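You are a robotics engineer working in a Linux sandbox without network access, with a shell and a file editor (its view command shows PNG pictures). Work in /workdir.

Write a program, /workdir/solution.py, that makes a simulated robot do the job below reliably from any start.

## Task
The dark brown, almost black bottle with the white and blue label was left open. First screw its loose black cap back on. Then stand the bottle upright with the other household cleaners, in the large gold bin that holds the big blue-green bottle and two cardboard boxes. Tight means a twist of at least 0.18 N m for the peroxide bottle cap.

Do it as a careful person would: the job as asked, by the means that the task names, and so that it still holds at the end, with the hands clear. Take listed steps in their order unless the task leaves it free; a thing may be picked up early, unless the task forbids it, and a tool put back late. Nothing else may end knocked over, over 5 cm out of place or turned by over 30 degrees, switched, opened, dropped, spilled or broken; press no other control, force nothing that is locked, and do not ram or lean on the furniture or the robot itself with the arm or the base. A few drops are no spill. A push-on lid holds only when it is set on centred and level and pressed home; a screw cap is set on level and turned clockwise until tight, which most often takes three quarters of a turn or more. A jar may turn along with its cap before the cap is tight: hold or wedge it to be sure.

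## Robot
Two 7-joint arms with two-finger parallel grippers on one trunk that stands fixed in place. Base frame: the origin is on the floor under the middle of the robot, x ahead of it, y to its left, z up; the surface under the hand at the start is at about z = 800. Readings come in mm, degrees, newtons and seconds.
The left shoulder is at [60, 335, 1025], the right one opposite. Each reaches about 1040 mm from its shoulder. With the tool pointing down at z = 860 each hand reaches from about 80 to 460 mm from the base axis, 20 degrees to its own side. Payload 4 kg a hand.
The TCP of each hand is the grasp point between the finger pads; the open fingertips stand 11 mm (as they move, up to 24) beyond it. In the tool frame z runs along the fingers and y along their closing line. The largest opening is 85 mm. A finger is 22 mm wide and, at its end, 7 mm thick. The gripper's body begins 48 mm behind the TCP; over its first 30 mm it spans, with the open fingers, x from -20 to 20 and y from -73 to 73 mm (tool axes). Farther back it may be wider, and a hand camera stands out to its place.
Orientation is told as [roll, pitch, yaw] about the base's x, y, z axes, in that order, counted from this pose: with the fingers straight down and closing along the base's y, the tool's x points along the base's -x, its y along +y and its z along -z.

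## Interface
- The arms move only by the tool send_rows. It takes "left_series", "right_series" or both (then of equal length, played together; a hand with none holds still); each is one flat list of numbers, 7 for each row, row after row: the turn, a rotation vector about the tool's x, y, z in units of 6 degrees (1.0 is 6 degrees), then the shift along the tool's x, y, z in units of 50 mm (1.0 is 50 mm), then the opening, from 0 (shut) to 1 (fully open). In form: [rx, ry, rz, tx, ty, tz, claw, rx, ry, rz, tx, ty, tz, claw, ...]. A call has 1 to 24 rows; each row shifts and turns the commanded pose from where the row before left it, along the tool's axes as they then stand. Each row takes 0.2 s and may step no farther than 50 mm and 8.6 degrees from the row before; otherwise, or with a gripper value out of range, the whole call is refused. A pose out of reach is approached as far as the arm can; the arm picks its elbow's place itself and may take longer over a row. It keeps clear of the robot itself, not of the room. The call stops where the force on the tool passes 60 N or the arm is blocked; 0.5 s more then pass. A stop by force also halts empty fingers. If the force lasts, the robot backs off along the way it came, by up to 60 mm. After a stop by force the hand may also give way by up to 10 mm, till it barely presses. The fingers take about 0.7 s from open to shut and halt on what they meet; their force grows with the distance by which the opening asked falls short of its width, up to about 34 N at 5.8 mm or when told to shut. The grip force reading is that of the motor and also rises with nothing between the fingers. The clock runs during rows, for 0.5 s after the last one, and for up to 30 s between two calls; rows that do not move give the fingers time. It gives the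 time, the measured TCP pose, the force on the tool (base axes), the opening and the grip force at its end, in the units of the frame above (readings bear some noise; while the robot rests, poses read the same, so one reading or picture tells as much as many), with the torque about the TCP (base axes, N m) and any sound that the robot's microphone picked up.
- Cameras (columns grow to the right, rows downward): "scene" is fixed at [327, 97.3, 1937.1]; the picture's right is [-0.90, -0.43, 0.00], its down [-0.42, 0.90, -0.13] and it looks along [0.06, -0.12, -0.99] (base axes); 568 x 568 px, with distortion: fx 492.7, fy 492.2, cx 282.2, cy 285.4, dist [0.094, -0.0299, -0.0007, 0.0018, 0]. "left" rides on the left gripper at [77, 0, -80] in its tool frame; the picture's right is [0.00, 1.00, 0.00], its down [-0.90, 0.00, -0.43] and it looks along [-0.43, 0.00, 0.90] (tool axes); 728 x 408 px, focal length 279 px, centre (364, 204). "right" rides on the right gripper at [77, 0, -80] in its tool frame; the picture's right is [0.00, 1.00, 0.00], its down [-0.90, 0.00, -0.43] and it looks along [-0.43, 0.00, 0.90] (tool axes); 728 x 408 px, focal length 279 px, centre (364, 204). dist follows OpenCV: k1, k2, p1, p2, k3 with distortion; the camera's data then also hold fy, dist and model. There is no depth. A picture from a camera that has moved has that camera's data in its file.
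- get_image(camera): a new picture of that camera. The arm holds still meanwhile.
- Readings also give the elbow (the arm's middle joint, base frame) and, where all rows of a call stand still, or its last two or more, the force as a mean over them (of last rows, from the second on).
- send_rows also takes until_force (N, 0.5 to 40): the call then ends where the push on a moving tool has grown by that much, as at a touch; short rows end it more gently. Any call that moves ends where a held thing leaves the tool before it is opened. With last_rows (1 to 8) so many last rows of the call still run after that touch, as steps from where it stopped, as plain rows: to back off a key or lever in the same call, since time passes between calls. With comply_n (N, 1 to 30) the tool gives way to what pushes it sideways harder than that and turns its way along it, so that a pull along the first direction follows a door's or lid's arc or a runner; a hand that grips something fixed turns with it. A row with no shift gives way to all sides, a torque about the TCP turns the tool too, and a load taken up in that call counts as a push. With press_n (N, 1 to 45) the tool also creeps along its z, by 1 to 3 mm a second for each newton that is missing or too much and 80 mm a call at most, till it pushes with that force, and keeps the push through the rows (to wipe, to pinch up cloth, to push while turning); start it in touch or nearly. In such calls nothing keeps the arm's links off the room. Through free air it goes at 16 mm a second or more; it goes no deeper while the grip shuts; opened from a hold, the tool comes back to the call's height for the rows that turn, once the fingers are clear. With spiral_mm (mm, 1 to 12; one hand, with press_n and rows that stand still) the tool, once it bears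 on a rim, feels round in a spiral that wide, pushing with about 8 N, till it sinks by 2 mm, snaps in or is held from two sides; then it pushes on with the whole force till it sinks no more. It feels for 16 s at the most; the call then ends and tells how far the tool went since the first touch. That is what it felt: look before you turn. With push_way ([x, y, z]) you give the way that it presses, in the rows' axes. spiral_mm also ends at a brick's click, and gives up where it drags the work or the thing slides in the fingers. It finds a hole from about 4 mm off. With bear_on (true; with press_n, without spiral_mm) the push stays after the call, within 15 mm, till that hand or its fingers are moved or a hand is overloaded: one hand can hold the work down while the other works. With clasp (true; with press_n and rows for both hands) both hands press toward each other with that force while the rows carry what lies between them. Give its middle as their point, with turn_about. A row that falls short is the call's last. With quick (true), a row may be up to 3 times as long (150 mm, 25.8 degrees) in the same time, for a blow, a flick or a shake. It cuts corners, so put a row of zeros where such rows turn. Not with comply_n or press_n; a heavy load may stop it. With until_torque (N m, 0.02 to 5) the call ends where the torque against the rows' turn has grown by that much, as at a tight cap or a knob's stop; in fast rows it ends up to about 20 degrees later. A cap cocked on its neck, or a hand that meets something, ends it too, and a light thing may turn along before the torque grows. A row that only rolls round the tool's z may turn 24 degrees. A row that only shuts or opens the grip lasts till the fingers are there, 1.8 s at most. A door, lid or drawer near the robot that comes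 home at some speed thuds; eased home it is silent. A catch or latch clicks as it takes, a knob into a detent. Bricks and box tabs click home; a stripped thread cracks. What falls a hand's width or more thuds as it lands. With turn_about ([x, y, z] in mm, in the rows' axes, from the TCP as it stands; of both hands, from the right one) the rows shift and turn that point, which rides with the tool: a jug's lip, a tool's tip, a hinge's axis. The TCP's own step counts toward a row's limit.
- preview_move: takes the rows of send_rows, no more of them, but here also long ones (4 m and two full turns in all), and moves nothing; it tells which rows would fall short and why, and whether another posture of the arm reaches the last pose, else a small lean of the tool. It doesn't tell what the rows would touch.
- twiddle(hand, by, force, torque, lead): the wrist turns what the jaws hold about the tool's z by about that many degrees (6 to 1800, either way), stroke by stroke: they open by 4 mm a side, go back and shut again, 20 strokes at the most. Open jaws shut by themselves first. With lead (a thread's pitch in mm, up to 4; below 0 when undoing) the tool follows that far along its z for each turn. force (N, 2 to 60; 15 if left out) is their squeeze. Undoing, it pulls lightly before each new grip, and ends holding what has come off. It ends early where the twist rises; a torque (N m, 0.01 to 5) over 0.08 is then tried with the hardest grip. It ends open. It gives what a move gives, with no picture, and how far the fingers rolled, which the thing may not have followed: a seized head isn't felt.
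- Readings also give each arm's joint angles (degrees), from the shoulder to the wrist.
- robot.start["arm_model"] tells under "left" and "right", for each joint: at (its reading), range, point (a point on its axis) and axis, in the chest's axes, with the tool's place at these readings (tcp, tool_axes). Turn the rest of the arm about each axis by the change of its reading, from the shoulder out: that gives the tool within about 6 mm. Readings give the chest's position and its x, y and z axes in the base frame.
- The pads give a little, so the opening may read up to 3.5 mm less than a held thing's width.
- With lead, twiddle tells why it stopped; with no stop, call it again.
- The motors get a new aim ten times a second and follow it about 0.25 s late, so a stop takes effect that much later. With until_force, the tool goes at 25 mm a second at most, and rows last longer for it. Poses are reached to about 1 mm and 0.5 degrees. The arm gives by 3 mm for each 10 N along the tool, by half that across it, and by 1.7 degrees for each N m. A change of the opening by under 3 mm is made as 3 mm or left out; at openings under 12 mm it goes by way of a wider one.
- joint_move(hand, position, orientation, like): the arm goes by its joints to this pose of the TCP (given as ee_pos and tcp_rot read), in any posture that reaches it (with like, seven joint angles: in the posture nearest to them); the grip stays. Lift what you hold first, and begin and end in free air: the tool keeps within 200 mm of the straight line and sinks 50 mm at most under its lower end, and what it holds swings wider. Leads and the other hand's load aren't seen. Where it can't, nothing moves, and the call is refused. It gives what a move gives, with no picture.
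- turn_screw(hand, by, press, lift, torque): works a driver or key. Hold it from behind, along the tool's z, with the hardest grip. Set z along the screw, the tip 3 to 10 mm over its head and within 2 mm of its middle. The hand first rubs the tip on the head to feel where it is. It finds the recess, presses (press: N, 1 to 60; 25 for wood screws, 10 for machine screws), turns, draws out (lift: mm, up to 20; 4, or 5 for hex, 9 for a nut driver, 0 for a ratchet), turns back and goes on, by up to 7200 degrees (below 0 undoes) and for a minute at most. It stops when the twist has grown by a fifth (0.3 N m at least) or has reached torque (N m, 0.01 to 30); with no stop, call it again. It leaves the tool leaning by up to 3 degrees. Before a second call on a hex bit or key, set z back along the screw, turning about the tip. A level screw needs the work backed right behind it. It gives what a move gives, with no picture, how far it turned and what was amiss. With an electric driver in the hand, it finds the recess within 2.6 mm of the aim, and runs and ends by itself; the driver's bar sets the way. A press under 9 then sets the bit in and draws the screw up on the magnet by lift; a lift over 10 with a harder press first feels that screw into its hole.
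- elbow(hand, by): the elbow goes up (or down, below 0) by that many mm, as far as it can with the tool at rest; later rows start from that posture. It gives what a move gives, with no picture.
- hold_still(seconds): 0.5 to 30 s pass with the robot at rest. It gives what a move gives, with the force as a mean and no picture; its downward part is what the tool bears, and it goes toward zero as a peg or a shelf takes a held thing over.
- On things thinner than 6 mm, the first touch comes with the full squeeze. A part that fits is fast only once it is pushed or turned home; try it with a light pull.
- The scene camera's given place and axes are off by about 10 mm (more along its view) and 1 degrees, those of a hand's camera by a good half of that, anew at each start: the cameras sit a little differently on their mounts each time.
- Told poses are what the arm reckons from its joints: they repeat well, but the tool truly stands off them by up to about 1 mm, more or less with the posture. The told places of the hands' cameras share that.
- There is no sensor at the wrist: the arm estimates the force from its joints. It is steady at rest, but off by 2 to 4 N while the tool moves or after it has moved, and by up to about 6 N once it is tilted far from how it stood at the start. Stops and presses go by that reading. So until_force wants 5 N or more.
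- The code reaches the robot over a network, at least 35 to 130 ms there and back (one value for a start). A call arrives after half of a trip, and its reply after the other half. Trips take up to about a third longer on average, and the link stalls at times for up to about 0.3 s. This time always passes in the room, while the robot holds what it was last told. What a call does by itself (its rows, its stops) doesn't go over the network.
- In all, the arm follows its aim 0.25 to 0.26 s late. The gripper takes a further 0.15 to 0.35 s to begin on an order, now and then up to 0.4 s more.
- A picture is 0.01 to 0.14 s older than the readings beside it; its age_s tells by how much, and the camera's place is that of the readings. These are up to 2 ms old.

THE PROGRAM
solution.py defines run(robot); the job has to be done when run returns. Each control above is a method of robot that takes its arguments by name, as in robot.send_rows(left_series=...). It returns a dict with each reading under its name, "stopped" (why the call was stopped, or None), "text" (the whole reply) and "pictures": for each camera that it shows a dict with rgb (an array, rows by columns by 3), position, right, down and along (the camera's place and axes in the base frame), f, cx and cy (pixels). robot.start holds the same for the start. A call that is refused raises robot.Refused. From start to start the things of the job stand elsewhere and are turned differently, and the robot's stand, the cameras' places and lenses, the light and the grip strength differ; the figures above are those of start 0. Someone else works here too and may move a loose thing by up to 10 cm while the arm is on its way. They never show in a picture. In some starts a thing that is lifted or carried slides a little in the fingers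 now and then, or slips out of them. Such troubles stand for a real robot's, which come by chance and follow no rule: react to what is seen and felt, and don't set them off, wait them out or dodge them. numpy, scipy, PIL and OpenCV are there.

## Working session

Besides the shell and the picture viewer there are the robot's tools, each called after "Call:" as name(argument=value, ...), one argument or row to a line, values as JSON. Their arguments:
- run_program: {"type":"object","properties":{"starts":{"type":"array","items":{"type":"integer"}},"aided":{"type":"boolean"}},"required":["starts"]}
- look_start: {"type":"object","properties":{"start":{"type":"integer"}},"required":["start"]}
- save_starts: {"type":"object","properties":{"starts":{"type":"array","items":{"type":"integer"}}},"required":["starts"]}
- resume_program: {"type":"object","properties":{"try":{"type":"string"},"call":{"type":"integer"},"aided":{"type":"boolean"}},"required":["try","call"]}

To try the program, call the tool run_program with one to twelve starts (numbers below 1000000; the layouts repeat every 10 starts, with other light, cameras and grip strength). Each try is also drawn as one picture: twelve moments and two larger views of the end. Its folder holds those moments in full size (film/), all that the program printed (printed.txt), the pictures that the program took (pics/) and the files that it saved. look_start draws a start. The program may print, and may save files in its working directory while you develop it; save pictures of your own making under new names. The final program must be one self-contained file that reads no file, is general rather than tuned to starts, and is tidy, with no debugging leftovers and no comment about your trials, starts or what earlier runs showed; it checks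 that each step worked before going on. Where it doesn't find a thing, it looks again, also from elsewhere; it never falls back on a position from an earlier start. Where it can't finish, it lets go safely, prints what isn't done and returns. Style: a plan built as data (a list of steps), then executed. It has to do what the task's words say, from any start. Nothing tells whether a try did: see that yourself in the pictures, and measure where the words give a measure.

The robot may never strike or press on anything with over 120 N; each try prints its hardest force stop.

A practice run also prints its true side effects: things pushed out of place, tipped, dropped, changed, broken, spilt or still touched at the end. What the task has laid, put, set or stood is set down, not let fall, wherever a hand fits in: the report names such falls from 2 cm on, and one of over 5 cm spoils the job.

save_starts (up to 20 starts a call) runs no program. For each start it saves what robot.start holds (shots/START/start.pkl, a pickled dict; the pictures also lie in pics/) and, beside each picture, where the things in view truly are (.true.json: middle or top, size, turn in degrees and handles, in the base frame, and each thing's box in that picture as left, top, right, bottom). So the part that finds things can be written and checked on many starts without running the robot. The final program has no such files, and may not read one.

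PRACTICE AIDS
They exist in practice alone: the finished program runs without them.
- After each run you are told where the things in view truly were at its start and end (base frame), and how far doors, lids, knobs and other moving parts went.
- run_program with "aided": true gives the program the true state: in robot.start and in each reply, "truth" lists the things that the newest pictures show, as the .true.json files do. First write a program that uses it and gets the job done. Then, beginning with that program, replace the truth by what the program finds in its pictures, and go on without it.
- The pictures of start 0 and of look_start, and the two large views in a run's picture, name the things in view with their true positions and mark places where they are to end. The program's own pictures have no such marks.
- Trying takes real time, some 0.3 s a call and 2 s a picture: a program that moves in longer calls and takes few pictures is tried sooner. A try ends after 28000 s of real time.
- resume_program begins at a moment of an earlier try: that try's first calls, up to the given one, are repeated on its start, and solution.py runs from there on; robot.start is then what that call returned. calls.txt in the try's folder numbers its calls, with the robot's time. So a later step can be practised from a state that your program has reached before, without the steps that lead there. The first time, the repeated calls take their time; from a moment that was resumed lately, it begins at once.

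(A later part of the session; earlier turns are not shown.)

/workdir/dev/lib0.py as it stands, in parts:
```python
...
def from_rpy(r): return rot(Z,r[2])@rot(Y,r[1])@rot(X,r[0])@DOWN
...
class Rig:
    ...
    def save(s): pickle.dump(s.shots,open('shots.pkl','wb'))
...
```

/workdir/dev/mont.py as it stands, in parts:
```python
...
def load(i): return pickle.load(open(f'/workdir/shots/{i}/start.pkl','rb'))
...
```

Call:
run_program(
  starts=[0],
  aided=true,
)

```text
start 0: the program ran to its end; ended at 35 s after 33 calls; force stops 0; side effects: none; picture: runs/002_start0/film.png
truly, at the start (base frame, mm): peroxide bottle middle [300.0, 55.0, 880.0], turned -92.0 degrees; household cleaner bin top [855.0, 58.0, 803.0], turned -90.0 degrees; pine hand soap bottle pump middle [494.0, 248.0, 973.0], slid to -0.0 (shut 0.0, open 13.0); small sanitizer bottle pump middle [485.0, 164.0, 959.0], slid to -0.0 (shut 0.0, open 13.0); pumpkin hand wash bottle pump middle [566.0, 243.0, 977.0], slid to -0.0 (shut 0.0, open 13.0); large sanitizer bottle pump middle [642.0, 165.0, 1054.0], slid to -0.0 (shut 0.0, open 13.0); sanitizer spray bottle trigger middle [508.0, 208.0, 916.0], turned to -0.0 degrees (shut 0.0, open 20.0); foaming soap bottle pump middle [638.0, 252.0, 956.0], slid to -0.0 (shut 0.0, open 13.0); small sanitizer bottle middle [489.0, 158.0, 869.0], turned -90.0 degrees; sanitizer spray bottle middle [521.0, 200.0, 875.0], turned -90.0 degrees; pine hand soap bottle middle [499.0, 246.0, 876.0], turned -80.0 degrees; red checked tin middle [607.0, 159.0, 895.0], turned -91.0 degrees; pumpkin hand wash bottle middle [567.0, 248.0, 878.0], turned -80.0 degrees; toothbrush middle [563.0, 88.0, 867.0], turned 0.0 degrees; toothbrush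 middle [557.0, 74.0, 866.0], turned 0.0 degrees; large sanitizer bottle middle [649.0, 171.0, 917.0], turned -90.0 degrees
truly, at the end (base frame, mm): peroxide bottle middle [300.0, 55.0, 880.0], turned -92.0 degrees; household cleaner bin top [855.0, 58.0, 803.0], turned -90.0 degrees; peroxide bottle cap middle [330.0, -120.0, 808.0], turned -90.0 degrees; cleaning rag middle [470.0, -174.0, 836.0], its own corners [[500.0, -101.0, 806.0], [496.0, -104.0, 805.0], [492.0, -104.0, 804.0], [482.0, -101.0, 804.0]], 11% lying open; cleaning rag middle [483.0, -177.0, 836.0], its own corners [[514.0, -109.0, 805.0], [511.0, -111.0, 804.0], [507.0, -111.0, 804.0], [501.0, -108.0, 807.0]], 13% lying open; cleaning rag middle [495.0, -171.0, 835.0], its own corners [[529.0, -106.0, 805.0], [526.0, -109.0, 804.0], [522.0, -109.0, 804.0], [516.0, -106.0, 806.0]], 15% lying open; small sanitizer bottle pump middle [485.0, 164.0, 959.0], slid to -0.0 (shut 0.0, open 13.0); cleaning rag middle [509.0, -174.0, 834.0], its own corners [[544.0, -101.0, 805.0], [541.0, -104.0, 804.0], [537.0, -104.0, 804.0], [531.0, -101.0, 807.0]], 16% lying open; cleaning rag middle [523.0, -176.0, 834.0], its own corners [[559.0, -114.0, 805.0], [556.0, -116.0, 804.0], [552.0, -117.0, 804.0], [546.0, -113.0, 806.0]], 17% lying open; pine hand soap bottle pump middle [494.0, 248.0, 973.0], slid to -0.0 (shut 0.0, open 13.0); cleaning rag middle [537.0, -171.0, 834.0], its own corners [[575.0, -100.0, 805.0], [571.0, -103.0, 804.0], [567.0, -102.0, 804.0], [560.0, -99.0, 806.0]], 17% lying open; cleaning rag middle [551.0, -174.0, 833.0], its own corners [[590.0, -102.0, 805.0], [587.0, -104.0, 804.0], [583.0, -104.0, 804.0], [576.0, -101.0, 807.0]], 18% lying open; rag basket middle [571.0, -177.0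, 859.0], turned -90.0 degrees; cleaning rag middle [565.0, -177.0, 833.0], its own corners [[605.0, -117.0, 805.0], [602.0, -119.0, 804.0], [598.0, -119.0, 804.0], [591.0, -116.0, 806.0]], 20% lying open; sanitizer spray bottle trigger middle [508.0, 208.0, 916.0], turned to -0.0 degrees (shut 0.0, open 20.0); cleaning rag middle [580.0, -171.0, 832.0], its own corners [[621.0, -105.0, 805.0], [618.0, -108.0, 805.0], [614.0, -107.0, 804.0], [606.0, -104.0, 806.0]], 19% lying open
truly, parts that move: pine hand soap bottle pump slides from 0 (shut) to 13 (open) mm: -0 at the start, -0 to -0 on the way, -0 at the end; small sanitizer bottle pump slides from 0 (shut) to 13 (open) mm: -0 at the start, -0 to -0 on the way, -0 at the end; pumpkin hand wash bottle pump slides from 0 (shut) to 13 (open) mm: -0 at the start, -0 to -0 on the way, -0 at the end; large sanitizer bottle pump slides from 0 (shut) to 13 (open) mm: -0 at the start, -0 to -0 on the way, -0 at the end; sanitizer spray bottle trigger turns from 0 (shut) to 20 (open) degrees: -0 at the start, -0 to -0 on the way, -0 at the end; foaming soap bottle pump slides from 0 (shut) to 13 (open) mm: -0 at the start, -0 to -0 on the way, -0 at the end; dashboard spray button slides from 0 (shut) to 5 (open) mm: -0 at the start, -0 to -0 on the way, -0 at the end; degreaser spray bottle trigger turns from 0 (shut) to 20 (open) degrees: -0 at the start, -0 to -0 on the way, -0 at the end
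r=[0.0, -0.1, 119.8] F=[1.2, 0.6, -1.0] M=[0.15, 0.17, -0.03] w=85.1 g=0.0 q=[36.2, 11.0, -14.9, 101.6, 3.0, 67.9, 8.2] stop=None pics=[]
12.1 go[ 300.   55. 1010.] left p=[300.3, 55.4, 1009.0] r=[-0.1, 0.0, -180.0] F=[-0.2, 0.2, -1.0] M=[-0.05, 0.05, -0.13] w=85.1 g=0.1 q=[42.3, 10.5, -7.7, 102.1, 1.6, 67.6, -50.4] stop=None pics=[]
14.2 go[ 450.   58. 1200.] left p=[450.3, 58.1, 1200.6] r=[0.0, 0.0, 179.8] F=[-1.1, 0.5, -0.6] M=[-0.09, -0.12, -0.26] w=85.1 g=0.1 q=[33.3, 25.3, -3.0, 45.3, 1.4, 109.5, -35.4] stop=None pics=[]
15.4 go[ 560.   58. 1220.] left p=[560.5, 58.6, 1219.2] r=[0.2, 14.7, -179.7] F=[0.2, -0.6, -0.6] M=[-0.02, -0.04, 0.01] w=85.1 g=0.1 q=[32.5, 31.0, -0.1, 34.0, 8.1, 102.4, -30.3] stop=None pics=[]
16.7 go[ 650.   38. 1200.] left p=[649.2, 37.5, 1201.1] r=[-0.4, 25.2, 169.9] F=[-0.6, -0.4, 0.2] M=[-0.03, -0.06, -0.23] w=85.1 g=0.0 q=[30.0, 34.7, -1.3, 34.8, 9.8, 87.0, -19.4] stop=None pics=[]
18.2 go[ 720.   -2. 1180.] left p=[720.0, -2.5, 1180.0] r=[0.2, 30.0, 164.9] F=[0.7, -1.7, 0.7] M=[0.3, 0.35, 0.09] w=85.1 g=0.1 q=[29.2, 45.8, -2.1, 20.0, 8.9, 85.1, -13.5] stop=None pics=[]
20.3 go[ 720.   98. 1180.] left p=[720.0, 97.4, 1180.0] r=[0.0, 30.2, 165.0] F=[-0.4, -0.3, -0.3] M=[0.06, 0.04, -0.17] w=85.1 g=0.1 q=[18.9, 34.9, -4.3, 41.0, 6.1, 74.2, -6.8] stop=None pics=[]
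21.6 go[ 760.   18. 1130.] left p=[759.9, 17.5, 1130.7] r=[0.1, 34.8, 160.1] F=[0.1, 0.3, 1.1] M=[0.06, 0.04, -0.33] w=85.1 g=0.1 q=[23.5, 41.8, -4.7, 40.0, 7.3, 63.7, -7.4] stop=None pics=[]
24.0 go[ 500.  158. 1220.] left p=[499.3, 159.1, 1218.4] r=[-0.1, 15.5, 179.9] F=[0.8, -1.3, -0.1] M=[0.42, 0.08, -0.08] w=85.1 g=0.1 q=[24.8, 12.7, -0.9, 62.3, 6.9, 91.0, -24.6] stop=None pics=[]
25.8 go[ 330  250 1100] left p=[329.1, 248.9, 1100.7] r=[0.3, -0.1, 179.9] F=[-0.5, -0.3, 0.6] M=[0.14, 0.0, -0.2] w=85.1 g=0.0 q=[17.8, -4.3, 1.6, 100.5, -0.2, 83.8, -16.1] stop=None pics=[]
29.8 go[ 360. -145. 1000.] right p=[357.2, -154.4, 1007.4] r=[1.7, -29.1, 103.5] F=[-0.6, 0.6, -0.7] M=[-0.23, -0.21, 0.26] w=85.1 g=0.0 q=[161.6, -92.0, 28.0, 111.7, 59.5, 117.3, 175.3] stop=None pics=[]
30.6 go[360. -55. 915.] right p=[355.5, -147.5, 1001.1] r=[1.8, -30.9, 104.2] F=[-0.6, 0.3, -0.4] M=[-0.17, -0.16, 0.16] w=85.1 g=0.1 q=[162.8, -94.3, 26.8, 112.5, 60.4, 117.4, 175.5] stop=None pics=[]
34.9 go[ 300  150 1080] left p=[300.2, 151.6, 1080.1] r=[0.1, 39.7, 90.3] F=[0.6, 2.2, -2.6] M=[-0.21, -0.09, -0.16] w=85.1 g=0.0 q=[37.8, -9.7, 36.6, 121.0, -36.4, 69.8, 102.0] stop=None pics=[]
```

```bash
cd /workdir && ls runs/002_start0 runs/002_start0/pics runs/002_start0/film; cut -c1-330 runs/002_start0/printed.txt | head -60; cat runs/002_start0/calls.txt | cut -c1-200 | head -8
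```

```text
runs/002_start0:
calls.txt
film
film.png
pics
printed.txt
shots.pkl
solution.py

runs/002_start0/film:
00_0s.png
01_7s.png
02_7s.png
03_14s.png
04_20s.png
05_20s.png
06_22s.png
07_22s.png
08_30s.png
09_31s.png
10_31s.png
11_35s.png

runs/002_start0/pics:
000_left.json
000_left.png
000_right.json
000_right.png
000_scene.json
000_scene.png
003_left.json
003_left.png
005_left.json
005_left.png
008_left.json
008_left.png
010_left.json
010_left.png
012_left.json
012_left.png
016_left.json
016_left.png
018_left.json
018_left.png
020_left.json
020_left.png
023_left.json
023_left.png
025_left.json
025_left.png
026_scene.json
026_scene.png
032_right.json
032_right.png
033_left.json
033_left.png
034_scene.json
034_scene.png
036_left.json
036_left.png
037_right.json
037_right.png
<class 'list'> [{'name': 'peroxide bottle', 'centre': [300.0, 55.0, 880.0], 'size': [64.0, 56.0, 160.0], 'yaw': -92.0, 'tilt': 0, 'foot_top_z': [800.0, 960.0]}, {'name': 'household cleaner bin', 'top': [855.0, 58.0, 803.0], 'size': [246.0, 279.0], 'yaw': -90.0}, {'name': 'pine hand soap bottle pump', 'centre': [494.0, 248.0, 973
1.9 go[ 330 -330 1150] right p=[330.5, -329.5, 1149.6] r=[0.1, 0.0, 0.0] F=[1.1, 0.2, -0.9] M=[-0.1, 0.11, 0.15] w=85.1 g=0.1 q=[31.4, -7.6, 26.7, 93.8, 3.3, 93.0, 175.3] stop=None pics=[]
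time_s: 1.9
left_ee_pos: [421.8, 183.0, 1153.4]
left_tcp_rot: [-0.1, 0.0, 0.0]
left_force: [0.8, 0.3, 0.0]
left_moment: [-0.01, 0.03, -0.04]
left_gripper_width: 85.1
left_finger_force: 0.1
left_joint angles: [3.6, 12.0, -24.1, 74.3, 4.8, 94.6, 153.2]
left_elbow: [145.0, 331.0, 1437.0]
right_ee_pos: [330.5, -329.5, 1149.6]
right_tcp_rot: [0.1, 0.0, 0.0]
right_force: [1.1, 0.2, -0.9]
right_moment: [-0.1, 0.11, 0.15]
right_gripper_width: 85.1
right_finger_force: 0.1
right_joint angles: [31.4, -7.6, 26.7, 93.8, 3.3, 93.0, 175.3]
right_elbow: [17.9, -363.0, 1442.1]
right joints allow a turn about the tool's z of: [350.0, 0.0]
chest position: [0.1, -0.1, 1024.9]
chest axes: [[1.0, 0.0, 0.0], [0.0, 1.0, 0.0], [0.0, 0.0, 1.0]]
['stopped', 'text', 'time_s', 'left_ee_pos', 'left_tcp_rot', 'left_force', 'left_moment', 'left_gripper_width', 'left_finger_force', 'left_joint angles', 'left_elbow', 'right_ee_pos', 'right_tcp_rot', 'right_force', 'right_moment', 'right_gripper_width', 'right_finger_force', 'right_joint angles', 'right_elbow', "right joints al
3.7 go[ 300.   55. 1060.] left p=[298.8, 54.6, 1060.0] r=[0.0, 0.0, 0.0] F=[0.0, 0.1, 1.0] M=[0.09, -0.05, -0.14] w=85.1 g=0.1 q=[21.2, 10.3, -33.2, 94.3, 5.8, 77.1, 124.8] stop=None pics=[]
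4.8 go[ 300.   55. 1010.] left p=[300.4, 54.9, 1009.2] r=[0.0, 0.1, 0.0] F=[0.5, 0.3, -0.1] M=[-0.08, 0.1, -0.03] w=85.1 g=0.0 q=[21.6, 12.9, -32.9, 101.2, 7.4, 68.1, 123.3] stop=None pics=[]
7.3 go[ 330.   55. 1010.] left p=[330.1, 55.3, 1011.0] r=[-0.1, 0.0, 60.3] F=[-0.1, 1.1, -0.1] M=[-0.21, -0.04, -0.23] w=85.1 g=0.0 q=[27.6, 14.1, -22.3, 98.2, 5.7, 68.7, 68.4] stop=None pics=[]
9.6 go[ 300.   55. 1010.] left p=[300.5, 55.0, 1010.5] r=[0.0, -0.1, 119.8] F=[1.2, 0.6, -1.0] M=[0.15, 0.17, -0.03] w=85.1 g=0.0 q=[36.2, 11.0, -14.9, 101.6, 3.0, 67.9, 8.2] stop=None pics=[]
12.1 go[ 300.   55. 1010.] left p=[300.3, 55.4, 1009.0] r=[-0.1, 0.0, -180.0] F=[-0.2, 0.2, -1.0] M=[-0.05, 0.05, -0.13] w=85.1 g=0.1 q=[42.3, 10.5, -7.7, 102.1, 1.6, 67.6, -50.4] stop=None pics=[]
14.2 go[ 450.   58. 1200.] left p=[450.3, 58.1, 1200.6] r=[0.0, 0.0, 179.8] F=[-1.1, 0.5, -0.6] M=[-0.09, -0.12, -0.26] w=85.1 g=0.1 q=[33.3, 25.3, -3.0, 45.3, 1.4, 109.5, -35.4] stop=None pics=[]
15.4 go[ 560.   58. 1220.] left p=[560.5, 58.6, 1219.2] r=[0.2, 14.7, -179.7] F=[0.2, -0.6, -0.6] M=[-0.02, -0.04, 0.01] w=85.1 g=0.1 q=[32.5, 31.0, -0.1, 34.0, 8.1, 102.4, -30.3] stop=None pics=[]
16.7 go[ 650.   38. 1200.] left p=[649.2, 37.5, 1201.1] r=[-0.4, 25.2, 169.9] F=[-0.6, -0.4, 0.2] M=[-0.03, -0.06, -0.23] w=85.1 g=0.0 q=[30.0, 34.7, -1.3, 34.8, 9.8, 87.0, -19.4] stop=None pics=[]
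18.2 go[ 720.   -2. 1180.] left p=[720.0, -2.5, 1180.0] r=[0.2, 30.0, 164.9] F=[0.7, -1.7, 0.7] M=[0.3, 0.35, 0.09] w=85.1 g=0.1 q=[29.2, 45.8, -2.1, 20.0, 8.9, 85.1, -13.5] stop=None pics=[]
20.3 go[ 720.   98. 1180.] left p=[720.0, 97.4, 1180.0] r=[0.0, 30.2, 165.0] F=[-0.4, -0.3, -0.3] M=[0.06, 0.04, -0.17] w=85.1 g=0.1 q=[18.9, 34.9, -4.3, 41.0, 6.1, 74.2, -6.8] stop=None pics=[]
21.6 go[ 760.   18. 1130.] left p=[759.9, 17.5, 1130.7] r=[0.1, 34.8, 160.1] F=[0.1, 0.3, 1.1] M=[0.06, 0.04, -0.33] w=85.1 g=0.1 q=[23.5, 41.8, -4.7, 40.0, 7.3, 63.7, -7.4] stop=None pics=[]
24.0 go[ 500.  158. 1220.] left p=[499.3, 159.1, 1218.4] r=[-0.1, 15.5, 179.9] F=[0.8, -1.3, -0.1] M=[0.42, 0.08, -0.08] w=85.1 g=0.1 q=[24.8, 12.7, -0.9, 62.3, 6.9, 91.0, -24.6] stop=None pics=[]
25.8 go[ 330  250 1100] left p=[329.1, 248.9, 1100.7] r=[0.3, -0.1, 179.9] F=[-0.5, -0.3, 0.6] M=[0.14, 0.0, -0.2] w=85.1 g=0.0 q=[17.8, -4.3, 1.6, 100.5, -0.2, 83.8, -16.1] stop=None pics=[]
29.8 go[ 360. -145. 1000.] right p=[357.2, -154.4, 1007.4] r=[1.7, -29.1, 103.5] F=[-0.6, 0.6, -0.7] M=[-0.23, -0.21, 0.26] w=85.1 g=0.0 q=[161.6, -92.0, 28.0, 111.7, 59.5, 117.3, 175.3] stop=None pics=[]
30.6 go[360. -55. 915.] right p=[355.5, -147.5, 1001.1] r=[1.8, -30.9, 104.2] F=[-0.6, 0.3, -0.4] M=[-0.17, -0.16, 0.16] w=85.1 g=0.1 q=[162.8, -94.3, 26.8, 112.5, 60.4, 117.4, 175.5] stop=None pics=[]
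34.9 go[ 300  150 1080] left p=[300.2, 151.6, 1080.1] r=[0.1, 39.7, 90.3] F=[0.6, 2.2, -2.6] M=[-0.21, -0.09, -0.16] w=85.1 g=0.0 q=[37.8, -9.7, 36.6, 121.0, -36.4, 69.8, 102.0] stop=None pics=[]
1 1.9 s send_rows
2 3.7 s send_rows
3 3.8 s get_image
4 4.8 s send_rows
5 4.9 s get_image
6 7.3 s send_rows
7 7.4 s get_image
8 9.6 s send_rows
```

View /workdir/runs/002_start0/film.png

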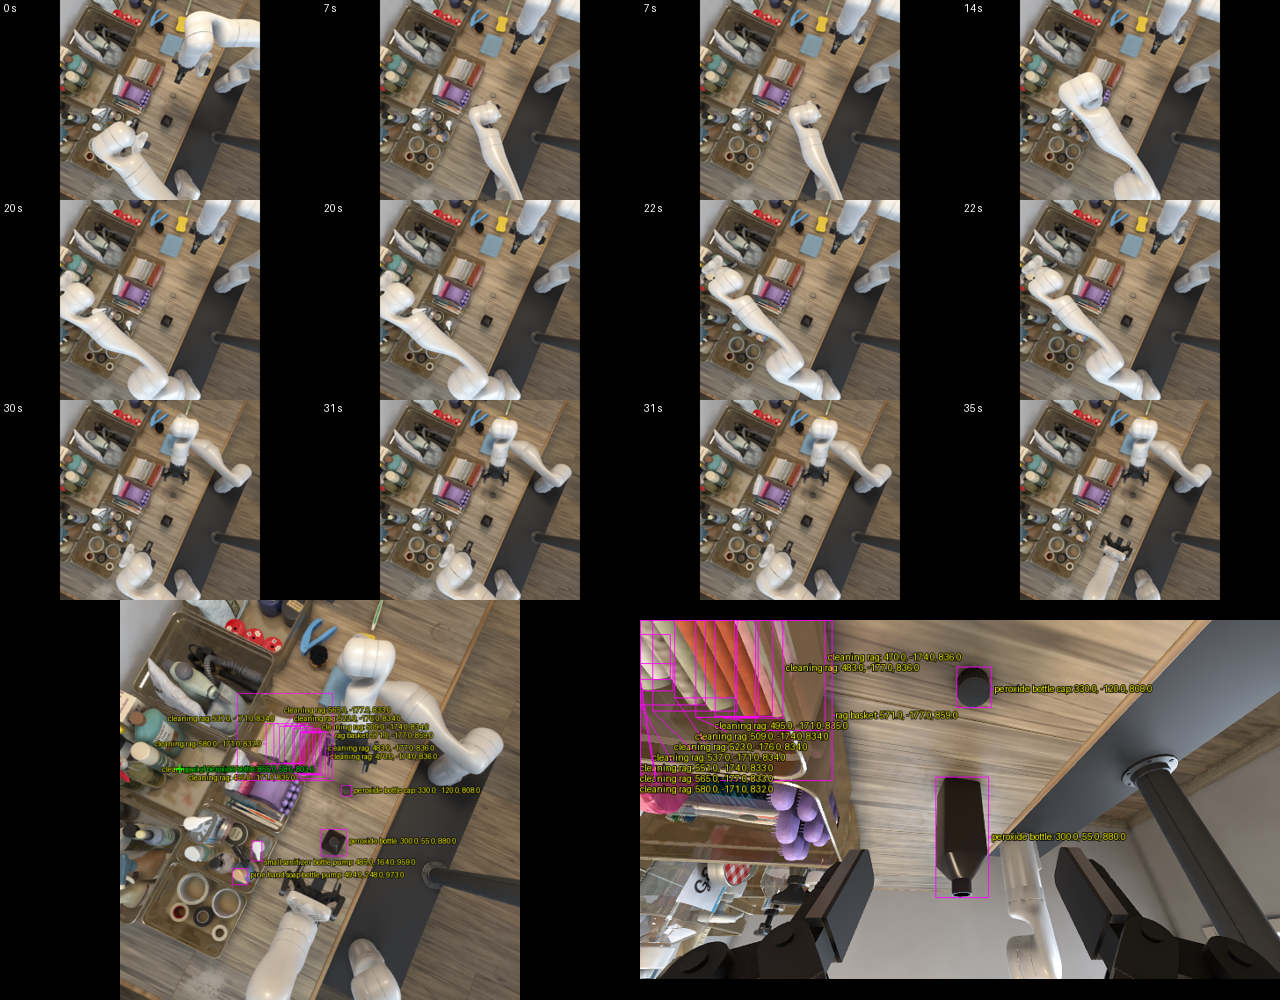

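```bash
cd /workdir/dev && cat > sheet.py <<'EOF'
import sys, pickle, numpy as np, cv2
from PIL import Image
def sheet(ims,cols,out,scale=1):
    h=max(i.shape[0] for i in ims); w=max(i.shape[1] for i in ims)
    rows=-(-len(ims)//cols); S=np.zeros((rows*h,cols*w,3),np.uint8)
    for k,i in enumerate(ims): S[k//cols*h:k//cols*h+i.shape[0],k%cols*w:k%cols*w+i.shape[1]]=i
    if scale!=1: S=cv2.resize(S,None,fx=scale,fy=scale,interpolation=cv2.INTER_CUBIC if scale>1 else cv2.INTER_AREA)
    Image.fromarray(S).save(out)
if __name__=='__main__':
    sh=pickle.load(open(sys.argv[1]+'/shots.pkl','rb'))
    idx=[int(a) for a in sys.argv[3].split(',')]
    sheet([sh[i]['pic']['rgb'] for i in idx],int(sys.argv[4]) if len(sys.argv)>4 else 2,sys.argv[2],float(sys.argv[5]) if len(sys.argv)>5 else 1)
EOF
python3 sheet.py ../runs/002_start0 a.png 0,1,2,4,11,15; python3 sheet.py ../runs/002_start0 b.png 5,6,7,8,9,14
```

```text
(no output)
```

View /workdir/dev/a.png

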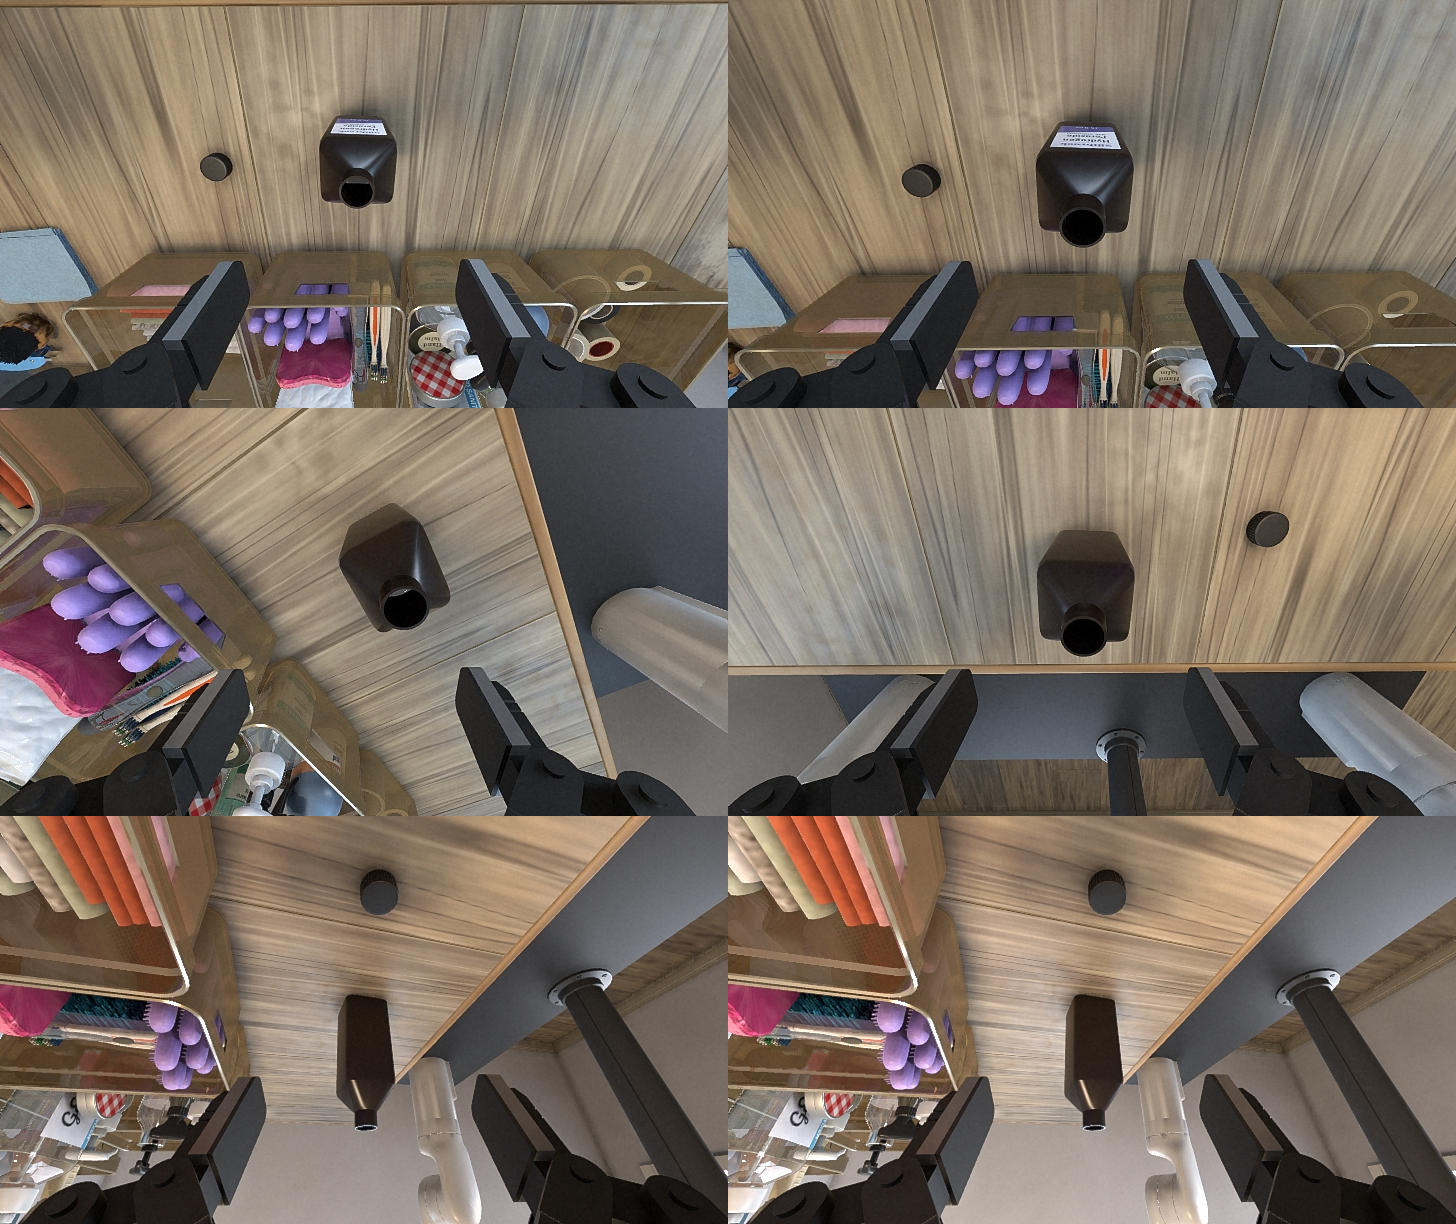

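View /workdir/dev/b.png

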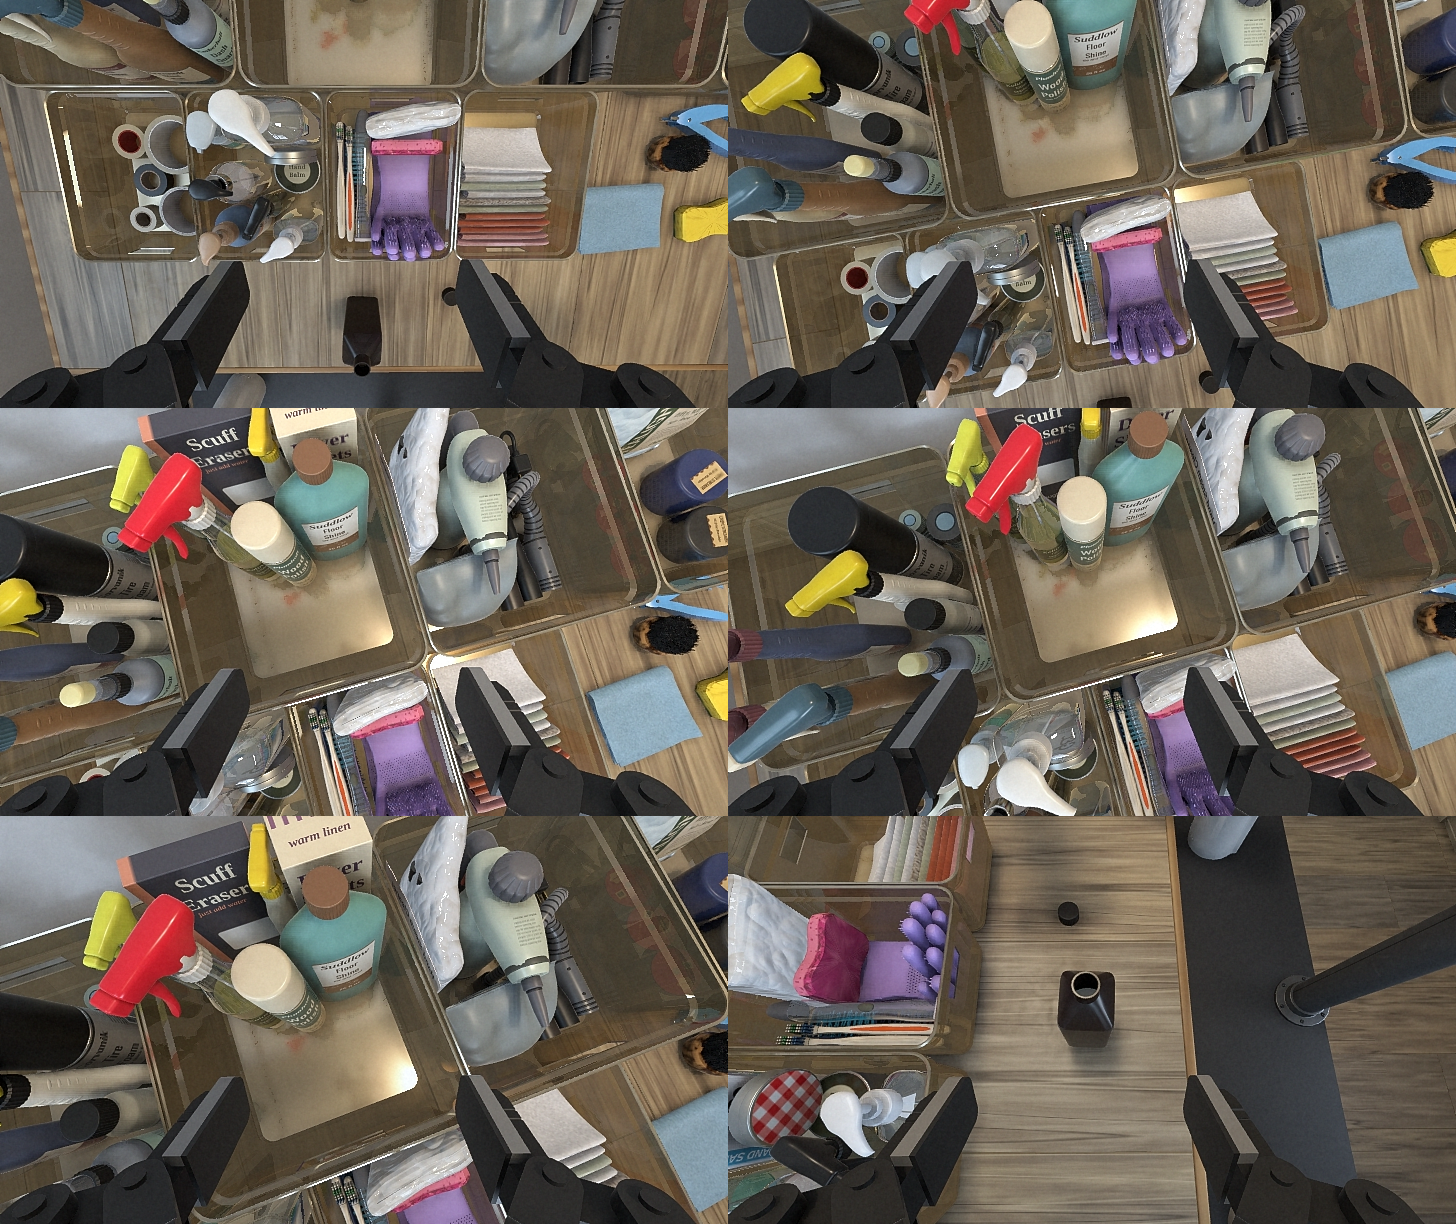

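```bash
cd /workdir/dev && cat > cal1.py <<'EOF'
import pickle, numpy as np, cv2, time
from scipy.optimize import least_squares
from lib0 import *
sh=pickle.load(open('../runs/002_start0/shots.pkl','rb'))
print({k:v for k,v in sh[0]['pic'].items() if k!='rgb'})
def cam(pic,d=np.zeros(6)):
    A=np.array([pic['right'],pic['down'],pic['along']]).T
    U,_,V=np.linalg.svd(A); A=U@V
    return np.array(pic['position'])+A@d[:3], A@cv2.Rodrigues(np.radians(d[3:]))[0]
def rays(pic,uv,d):
    c,A=cam(pic,d); r=np.c_[(uv-[pic['cx'],pic['cy']])/pic['f'],np.ones(len(uv))]@A.T
    return c,r/np.linalg.norm(r,axis=1,keepdims=True)
def proj(pic,P,d):
    c,A=cam(pic,d); q=(np.asarray(P)-c)@A
    return q[...,:2]/q[...,2:]*pic['f']+[pic['cx'],pic['cy']]
def tri(obs,d):
    M=np.zeros((3,3));b=np.zeros(3)
    for pic,uv in obs:
        c,r=rays(pic,np.array([uv],float),d); N=np.eye(3)-np.outer(r[0],r[0]); M+=N;b+=N@c
    P=np.linalg.solve(M,b); return P,[np.linalg.norm(proj(p,P,d)-uv).round(1) for p,uv in obs]
def calib(pics):
    sift=cv2.SIFT_create(2000,contrastThreshold=0.02)
    mask=np.full((408,728),255,np.uint8); mask[250:,:260]=0; mask[250:,445:]=0
    F=[sift.detectAndCompute(cv2.cvtColor(p['rgb'],cv2.COLOR_RGB2GRAY),mask) for p in pics]
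    pairs=[]
    for i in range(len(pics)):
        for j in range(i+1,len(pics)):
            m=cv2.BFMatcher().knnMatch(F[i][1],F[j][1],k=2); m=[a for a,b in m if a.distance<0.75*b.distance]
            if len(m)<8: continue
            pairs.append((i,j,np.array([F[i][0][a.queryIdx].pt for a in m]),np.array([F[j][0][a.trainIdx].pt for a in m])))
    def res(d,pairs):
        out=[]
        for i,j,a,b in pairs:
            c1,r1=rays(pics[i],a,d);c2,r2=rays(pics[j],b,d); t=c2-c1; t/=np.linalg.norm(t)
            n1=np.cross(t,r1);n2=np.cross(t,r2)
            out.append(279*(n1*r2).sum(1)/np.sqrt((n1**2).sum(1)+(n2**2).sum(1)))
        return out
    r=res(np.zeros(6),pairs); pairs=[(i,j,a[abs(e)<12],b[abs(e)<12]) for (i,j,a,b),e in zip(pairs,r)]
    o=least_squares(lambda d:np.r_[np.concatenate(res(d,pairs)),d/[5,5,5,.6,.6,.6]*.3],np.zeros(6),loss='soft_l1',f_scale=0.4)
    print([(i,j,len(e),np.median(abs(e)).round(2)) for (i,j,a,b),e in zip(pairs,res(o.x,pairs)) if len(e)>8])
    return o.x
if __name__=='__main__':
    for idx in ([0,1,2,3,4],[5,6,7,8,9],[0,1,2,3,4,5,6,7,8,9,12,14]):
        t=time.time();print(idx,calib([sh[i]['pic'] for i in idx]),time.time()-t)
EOF
python3 cal1.py | sed 's/np.float64//g'
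```

```text
{'position': array([ 223.1,   55.7, 1139.8]), 'right': array([0., 1., 0.]), 'down': array([ 0.9 , -0.  ,  0.43]), 'along': array([ 0.43, -0.  , -0.9 ]), 'f': 279.3, 'cx': 364.0, 'cy': 204.0, 'age_s': 0.027}
[(0, 1, 134, (0.48)), (0, 2, 42, (0.91)), (0, 3, 14, (1.04)), (0, 4, 36, (0.35)), (1, 2, 26, (0.77)), (1, 3, 21, (1.85)), (1, 4, 46, (0.27)), (2, 3, 50, (0.35)), (3, 4, 22, (0.71))]
[0, 1, 2, 3, 4] [ 2.32  3.07 -1.74 -0.37  0.77 -0.48] 0.49605631828308105
[(0, 1, 56, (0.22)), (0, 2, 11, (0.21)), (0, 3, 15, (0.41)), (1, 2, 83, (0.24)), (1, 3, 59, (0.27)), (1, 4, 40, (0.26)), (2, 3, 73, (0.18)), (2, 4, 195, (0.23)), (3, 4, 65, (0.27))]
[5, 6, 7, 8, 9] [-3.13 -1.78 -3.62 -0.04  0.19  0.49] 0.4852452278137207
[(0, 1, 134, (0.49)), (0, 2, 42, (0.88)), (0, 3, 14, (0.96)), (0, 4, 36, (0.38)), (0, 10, 26, (2.22)), (0, 11, 33, (0.92)), (1, 2, 26, (0.79)), (1, 3, 21, (1.99)), (1, 4, 46, (0.21)), (1, 10, 24, (1.47)), (1, 11, 18, (0.8)), (2, 3, 50, (0.2)), (2, 10, 23, (1.82)), (2, 11, 10, (1.49)), (3, 4, 22, (0.62)), (3, 10, 14, (1.43)), (3, 11, 13, (0.96)), (4, 10, 22, (2.56)), (4, 11, 21, (1.46)), (5, 6, 56, (0.26)), (5, 7, 11, (0.37)), (5, 8, 15, (0.21)), (5, 10, 10, (0.83)), (6, 7, 83, (0.26)), (6, 8, 59, (0.29)), (6, 9, 40, (0.29)), (7, 8, 73, (0.3)), (7, 9, 195, (0.2)), (8, 9, 65, (0.32)), (10, 11, 17, (0.66))]
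[0, 1, 2, 3, 4, 5, 6, 7, 8, 9, 12, 14] [ 3.74  0.77  2.09 -0.3   0.33  0.33] 1.6170289516448975
```

```bash
cd /workdir/dev && cat > t.py <<'EOF'
from cal1 import *
np.set_printoptions(precision=4)
for s in sh:
    if s['cam']=='scene': continue
    h=s['cam']; p=np.array(s[h+'_ee_pos']); R=from_rpy(s[h+'_tcp_rot']); c,A=cam(s['pic'])
    print(h,p,s[h+'_tcp_rot'],(R.T@(c-p)).round(2),(R.T@A[:,2]).round(4),(R.T@A[:,0]).round(4),s['pic']['age_s'])
EOF
python3 t.py; grep -n "go\[" ../runs/002_start0/printed.txt | cut -c1-120 | head -12
```

```text
{'position': array([ 223.1,   55.7, 1139.8]), 'right': array([0., 1., 0.]), 'down': array([ 0.9 , -0.  ,  0.43]), 'along': array([ 0.43, -0.  , -0.9 ]), 'f': 279.3, 'cx': 364.0, 'cy': 204.0, 'age_s': 0.027}
left [ 298.8   54.6 1060. ] [0.0, 0.0, 0.0] [ 75.7   1.1 -79.8] [-0.4286 -0.0001  0.9035] [-0.0008  1.     -0.0002] 0.027
left [ 300.4   54.9 1009.2] [0.0, 0.1, 0.0] [ 75.74   1.2  -80.17] [-0.4297 -0.0002  0.903 ] [-0.0005  1.      0.    ] 0.034
left [ 330.1   55.3 1011. ] [-0.1, 0.0, 60.3] [ 75.23  -0.45 -79.9 ] [-0.4303 -0.0006  0.9027] [-0.0016  1.     -0.0001] 0.037
left [ 300.5   55.  1010.5] [0.0, -0.1, 119.8] [ 76.59  -1.58 -79.53] [-0.4303  0.0007  0.9027] [-0.0006  1.     -0.001 ] 0.041
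left [ 300.3   55.4 1009. ] [-0.1, 0.0, -180.0] [ 78.    -1.04 -80.1 ] [-0.4305  0.0001  0.9026] [ 0.0001  1.     -0.    ] 0.044
left [ 560.5   58.6 1219.2] [0.2, 14.7, -179.7] [ 77.84  -1.03 -79.55] [-0.4293  0.0003  0.9032] [-0.0002  1.     -0.0004] 0.044
left [ 649.2   37.5 1201.1] [-0.4, 25.2, 169.9] [ 77.67  -1.06 -79.38] [-0.4306 -0.0005  0.9025] [-0.0005  1.      0.0003] 0.051
left [ 720.    -2.5 1180. ] [0.2, 30.0, 164.9] [ 77.32  -1.3  -79.26] [-0.4303  0.0009  0.9027] [ 0.     1.    -0.001] 0.04
left [ 720.    97.4 1180. ] [0.0, 30.2, 165.0] [ 77.68  -1.28 -79.4 ] [-0.431   0.0005  0.9023] [-0.0004  1.     -0.0007] 0.038
left [ 759.9   17.5 1130.7] [0.1, 34.8, 160.1] [ 77.1   -1.19 -78.79] [-0.4315  0.0013  0.9021] [-0.      1.     -0.0015] 0.044
right [ 355.5 -147.5 1001.1] [1.8, -30.9, 104.2] [ 76.76  -0.84 -80.15] [-0.4308 -0.      0.9024] [-0.0012  1.     -0.0005] 0.026
left [ 329.9  248.5 1100.7] [0.3, -0.4, 179.9] [ 78.04  -1.02 -80.05] [-0.431   0.0003  0.9024] [ 0.0001  1.     -0.0002] 0.045
left [ 300.2  151.6 1080.1] [0.1, 39.7, 90.3] [ 76.04  -1.02 -80.62] [-0.4303  0.      0.9027] [0.0008 1.     0.0003] 0.047
right [ 355.5 -147.5 1001.5] [1.8, -30.9, 104.2] [ 76.87  -0.72 -80.1 ] [-0.4305 -0.0003  0.9026] [-0.0011  1.     -0.0002] 0.048
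2:1.9 go[ 330 -330 1150] right p=[330.5, -329.5, 1149.6] r=[0.1, 0.0, 0.0] F=[1.1, 0.2, -0.9] M=[-0.1, 0.11, 0.15] w=85.
24:3.7 go[ 300.   55. 1060.] left p=[298.8, 54.6, 1060.0] r=[0.0, 0.0, 0.0] F=[0.0, 0.1, 1.0] M=[0.09, -0.05, -0.14] w=8
25:4.8 go[ 300.   55. 1010.] left p=[300.4, 54.9, 1009.2] r=[0.0, 0.1, 0.0] F=[0.5, 0.3, -0.1] M=[-0.08, 0.1, -0.03] w=8
26:7.3 go[ 330.   55. 1010.] left p=[330.1, 55.3, 1011.0] r=[-0.1, 0.0, 60.3] F=[-0.1, 1.1, -0.1] M=[-0.21, -0.04, -0.23
27:9.6 go[ 300.   55. 1010.] left p=[300.5, 55.0, 1010.5] r=[0.0, -0.1, 119.8] F=[1.2, 0.6, -1.0] M=[0.15, 0.17, -0.03] 
28:12.1 go[ 300.   55. 1010.] left p=[300.3, 55.4, 1009.0] r=[-0.1, 0.0, -180.0] F=[-0.2, 0.2, -1.0] M=[-0.05, 0.05, -0.
29:14.2 go[ 450.   58. 1200.] left p=[450.3, 58.1, 1200.6] r=[0.0, 0.0, 179.8] F=[-1.1, 0.5, -0.6] M=[-0.09, -0.12, -0.2
30:15.4 go[ 560.   58. 1220.] left p=[560.5, 58.6, 1219.2] r=[0.2, 14.7, -179.7] F=[0.2, -0.6, -0.6] M=[-0.02, -0.04, 0.
31:16.7 go[ 650.   38. 1200.] left p=[649.2, 37.5, 1201.1] r=[-0.4, 25.2, 169.9] F=[-0.6, -0.4, 0.2] M=[-0.03, -0.06, -0
32:18.2 go[ 720.   -2. 1180.] left p=[720.0, -2.5, 1180.0] r=[0.2, 30.0, 164.9] F=[0.7, -1.7, 0.7] M=[0.3, 0.35, 0.09] w
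33:20.3 go[ 720.   98. 1180.] left p=[720.0, 97.4, 1180.0] r=[0.0, 30.2, 165.0] F=[-0.4, -0.3, -0.3] M=[0.06, 0.04, -0.1
34:21.6 go[ 760.   18. 1130.] left p=[759.9, 17.5, 1130.7] r=[0.1, 34.8, 160.1] F=[0.1, 0.3, 1.1] M=[0.06, 0.04, -0.33] 
```

```bash
cd /workdir/dev && cat > cal2.py <<'EOF'
import pickle, numpy as np, cv2, time
from scipy.optimize import least_squares
from lib0 import *
sh=pickle.load(open('../runs/002_start0/shots.pkl','rb'))
def cam(pic,d):
    A=np.array([pic['right'],pic['down'],pic['along']]).T
    U,_,V=np.linalg.svd(A); A=U@V
    return np.array(pic['position'])+A@d[:3], A@cv2.Rodrigues(np.radians(d[3:6]))[0]
def rays(pic,uv,d,e=np.zeros(6)):
    c,A=cam(pic,d[:6]+e); n=(uv-[pic['cx']+d[8],pic['cy']+d[9]])/pic['f']/(1+d[6]/100); n=n*(1+d[7]/100*(n**2).sum(1,keepdims=True))
    r=np.c_[n,np.ones(len(uv))]@A.T
    return c,r/np.linalg.norm(r,axis=1,keepdims=True)
def calib(pics,prior,pv=1e-3):
    sift=cv2.SIFT_create(2000,contrastThreshold=0.02,enable_precise_upscale=True)
    mask=np.full((408,728),255,np.uint8); mask[250:,:260]=0; mask[250:,445:]=0
    F=[sift.detectAndCompute(cv2.cvtColor(p['rgb'],cv2.COLOR_RGB2GRAY),mask) for p in pics]
    pairs=[]
    for i in range(len(pics)):
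        for j in range(i+1,len(pics)):
            m=cv2.BFMatcher().knnMatch(F[i][1],F[j][1],k=2); m=[a for a,b in m if a.distance<0.75*b.distance]
            if len(m)<8: continue
            pairs.append((i,j,np.array([F[i][0][a.queryIdx].pt for a in m]),np.array([F[j][0][a.trainIdx].pt for a in m])))
    N=len(pics)
    def res(d,pairs):
        out=[];E=d[10:].reshape(N,6)
        for i,j,a,b in pairs:
            c1,r1=rays(pics[i],a,d,E[i]);c2,r2=rays(pics[j],b,d,E[j]); t=c2-c1; t/=np.linalg.norm(t)
            n1=np.cross(t,r1);n2=np.cross(t,r2)
            out.append(279*(n1*r2).sum(1)/np.sqrt((n1**2).sum(1)+(n2**2).sum(1)))
        return out
    z=np.zeros(10+6*N)
    r=res(z,pairs); pairs=[(i,j,a[abs(e)<12],b[abs(e)<12]) for (i,j,a,b),e in zip(pairs,r)]
    pr=np.r_[5,5,5,.6,.6,.6,prior,np.tile([.5,.5,.5,.1,.1,.1],N)*pv]
    o=least_squares(lambda d:np.r_[np.concatenate(res(d,pairs)),d/pr*.3],z,loss='soft_l1',f_scale=0.4,x_scale=pr,max_nfev=30)
    print([(i,j,len(e),float(np.median(abs(e)).round(2))) for (i,j,a,b),e in zip(pairs,res(o.x,pairs)) if len(e)>20])
    if pv>.1: print(o.x[10:].reshape(N,6))
    return o.x[:10]
if __name__=='__main__':
    idx=[0,1,2,3,4,5,6,7,8,9,12,14]
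    for prior,pv in (([1e-3]*4,1e-3),([3,3,5,5],1e-3),([3,3,5,5],1)):
        t=time.time();print(calib([sh[i]['pic'] for i in idx],prior,pv),time.time()-t)
EOF
python3 cal2.py
```

```text
[(0, 1, 128, 0.45), (0, 2, 42, 0.8), (0, 3, 23, 1.0), (0, 4, 27, 0.4), (0, 10, 27, 1.97), (0, 11, 37, 1.02), (1, 2, 24, 0.9), (1, 4, 34, 0.43), (2, 3, 50, 0.28), (2, 10, 21, 1.35), (5, 6, 60, 0.29), (6, 7, 76, 0.24), (6, 8, 54, 0.38), (6, 9, 37, 0.38), (7, 8, 70, 0.32), (7, 9, 154, 0.21), (8, 9, 53, 0.32), (10, 11, 23, 1.02)]
[ 3.25  0.51  2.66 -0.35  0.44  0.34  0.   -0.   -0.   -0.  ] 5.273444414138794
[(0, 1, 128, 0.41), (0, 2, 42, 0.94), (0, 3, 23, 0.86), (0, 4, 27, 0.39), (0, 10, 27, 1.47), (0, 11, 37, 1.09), (1, 2, 24, 0.95), (1, 4, 34, 0.2), (2, 3, 50, 0.25), (2, 10, 21, 1.96), (5, 6, 60, 0.31), (6, 7, 76, 0.31), (6, 8, 54, 0.27), (6, 9, 37, 0.38), (7, 8, 70, 0.36), (7, 9, 154, 0.46), (8, 9, 53, 0.21), (10, 11, 23, 0.8)]
[ 1.6   1.52 -6.16 -0.31  0.22  0.44  2.18 -0.94 -2.66  0.63] 10.085304260253906
[(0, 1, 128, 0.41), (0, 2, 42, 0.91), (0, 3, 23, 0.98), (0, 4, 27, 0.24), (0, 10, 27, 1.45), (0, 11, 37, 1.02), (1, 2, 24, 0.87), (1, 4, 34, 0.09), (2, 3, 50, 0.13), (2, 10, 21, 1.64), (5, 6, 60, 0.24), (6, 7, 76, 0.19), (6, 8, 54, 0.34), (6, 9, 37, 0.39), (7, 8, 70, 0.31), (7, 9, 154, 0.24), (8, 9, 53, 0.29), (10, 11, 23, 0.74)]
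[[ -0.66  -0.06  -0.49  -0.07   0.17   0.03]
 [  1.64  -0.49   1.71  -0.06  -0.13   0.01]
 [ -5.2    0.42   2.4    0.28   0.36   0.02]
 [  0.12  -0.13   1.49   0.65  -0.16  -0.01]
 [ -0.27   1.31   1.49   0.83   0.04   0.15]
 [  2.05  -0.57  -7.23  -0.08  -0.28   0.01]
 [ -0.33   0.42  -3.23  -0.07   0.08  -0.06]
 [  0.67   0.02   0.42  -0.37  -0.    -0.11]
 [ -0.38   0.32  -0.93  -0.31   0.23  -0.06]
 [ -1.02   1.32   5.44  -0.24   0.37   0.  ]
 [  2.65  -1.96 -10.31   0.24  -0.35   0.21]
 [  0.09  -0.9   -2.48   0.15  -0.35  -0.08]]
[  1.35   2.69 -19.98  -1.69   0.16   0.46   7.18  -1.8   -2.83   8.13] 18.814058542251587
```

```bash
cd /workdir/dev && cat > t.py <<'EOF'
from cal1 import *
from sheet import sheet
def crop(i,x,y,w=130,h=160,s=4,g=0.5):
    im=sh[i]['pic']['rgb'][y:y+h,x:x+w]
    im=(255*(im/255.)**g).astype(np.uint8)
    return cv2.resize(im,None,fx=s,fy=s,interpolation=cv2.INTER_CUBIC)
sheet([crop(1,295,105),crop(2,330,80),crop(11,305,165),crop(14,295,110),crop(11,315,10),crop(4,470,50)],3,'a.png')
EOF
python3 t.py >/dev/null
```

```text
(no output)
```

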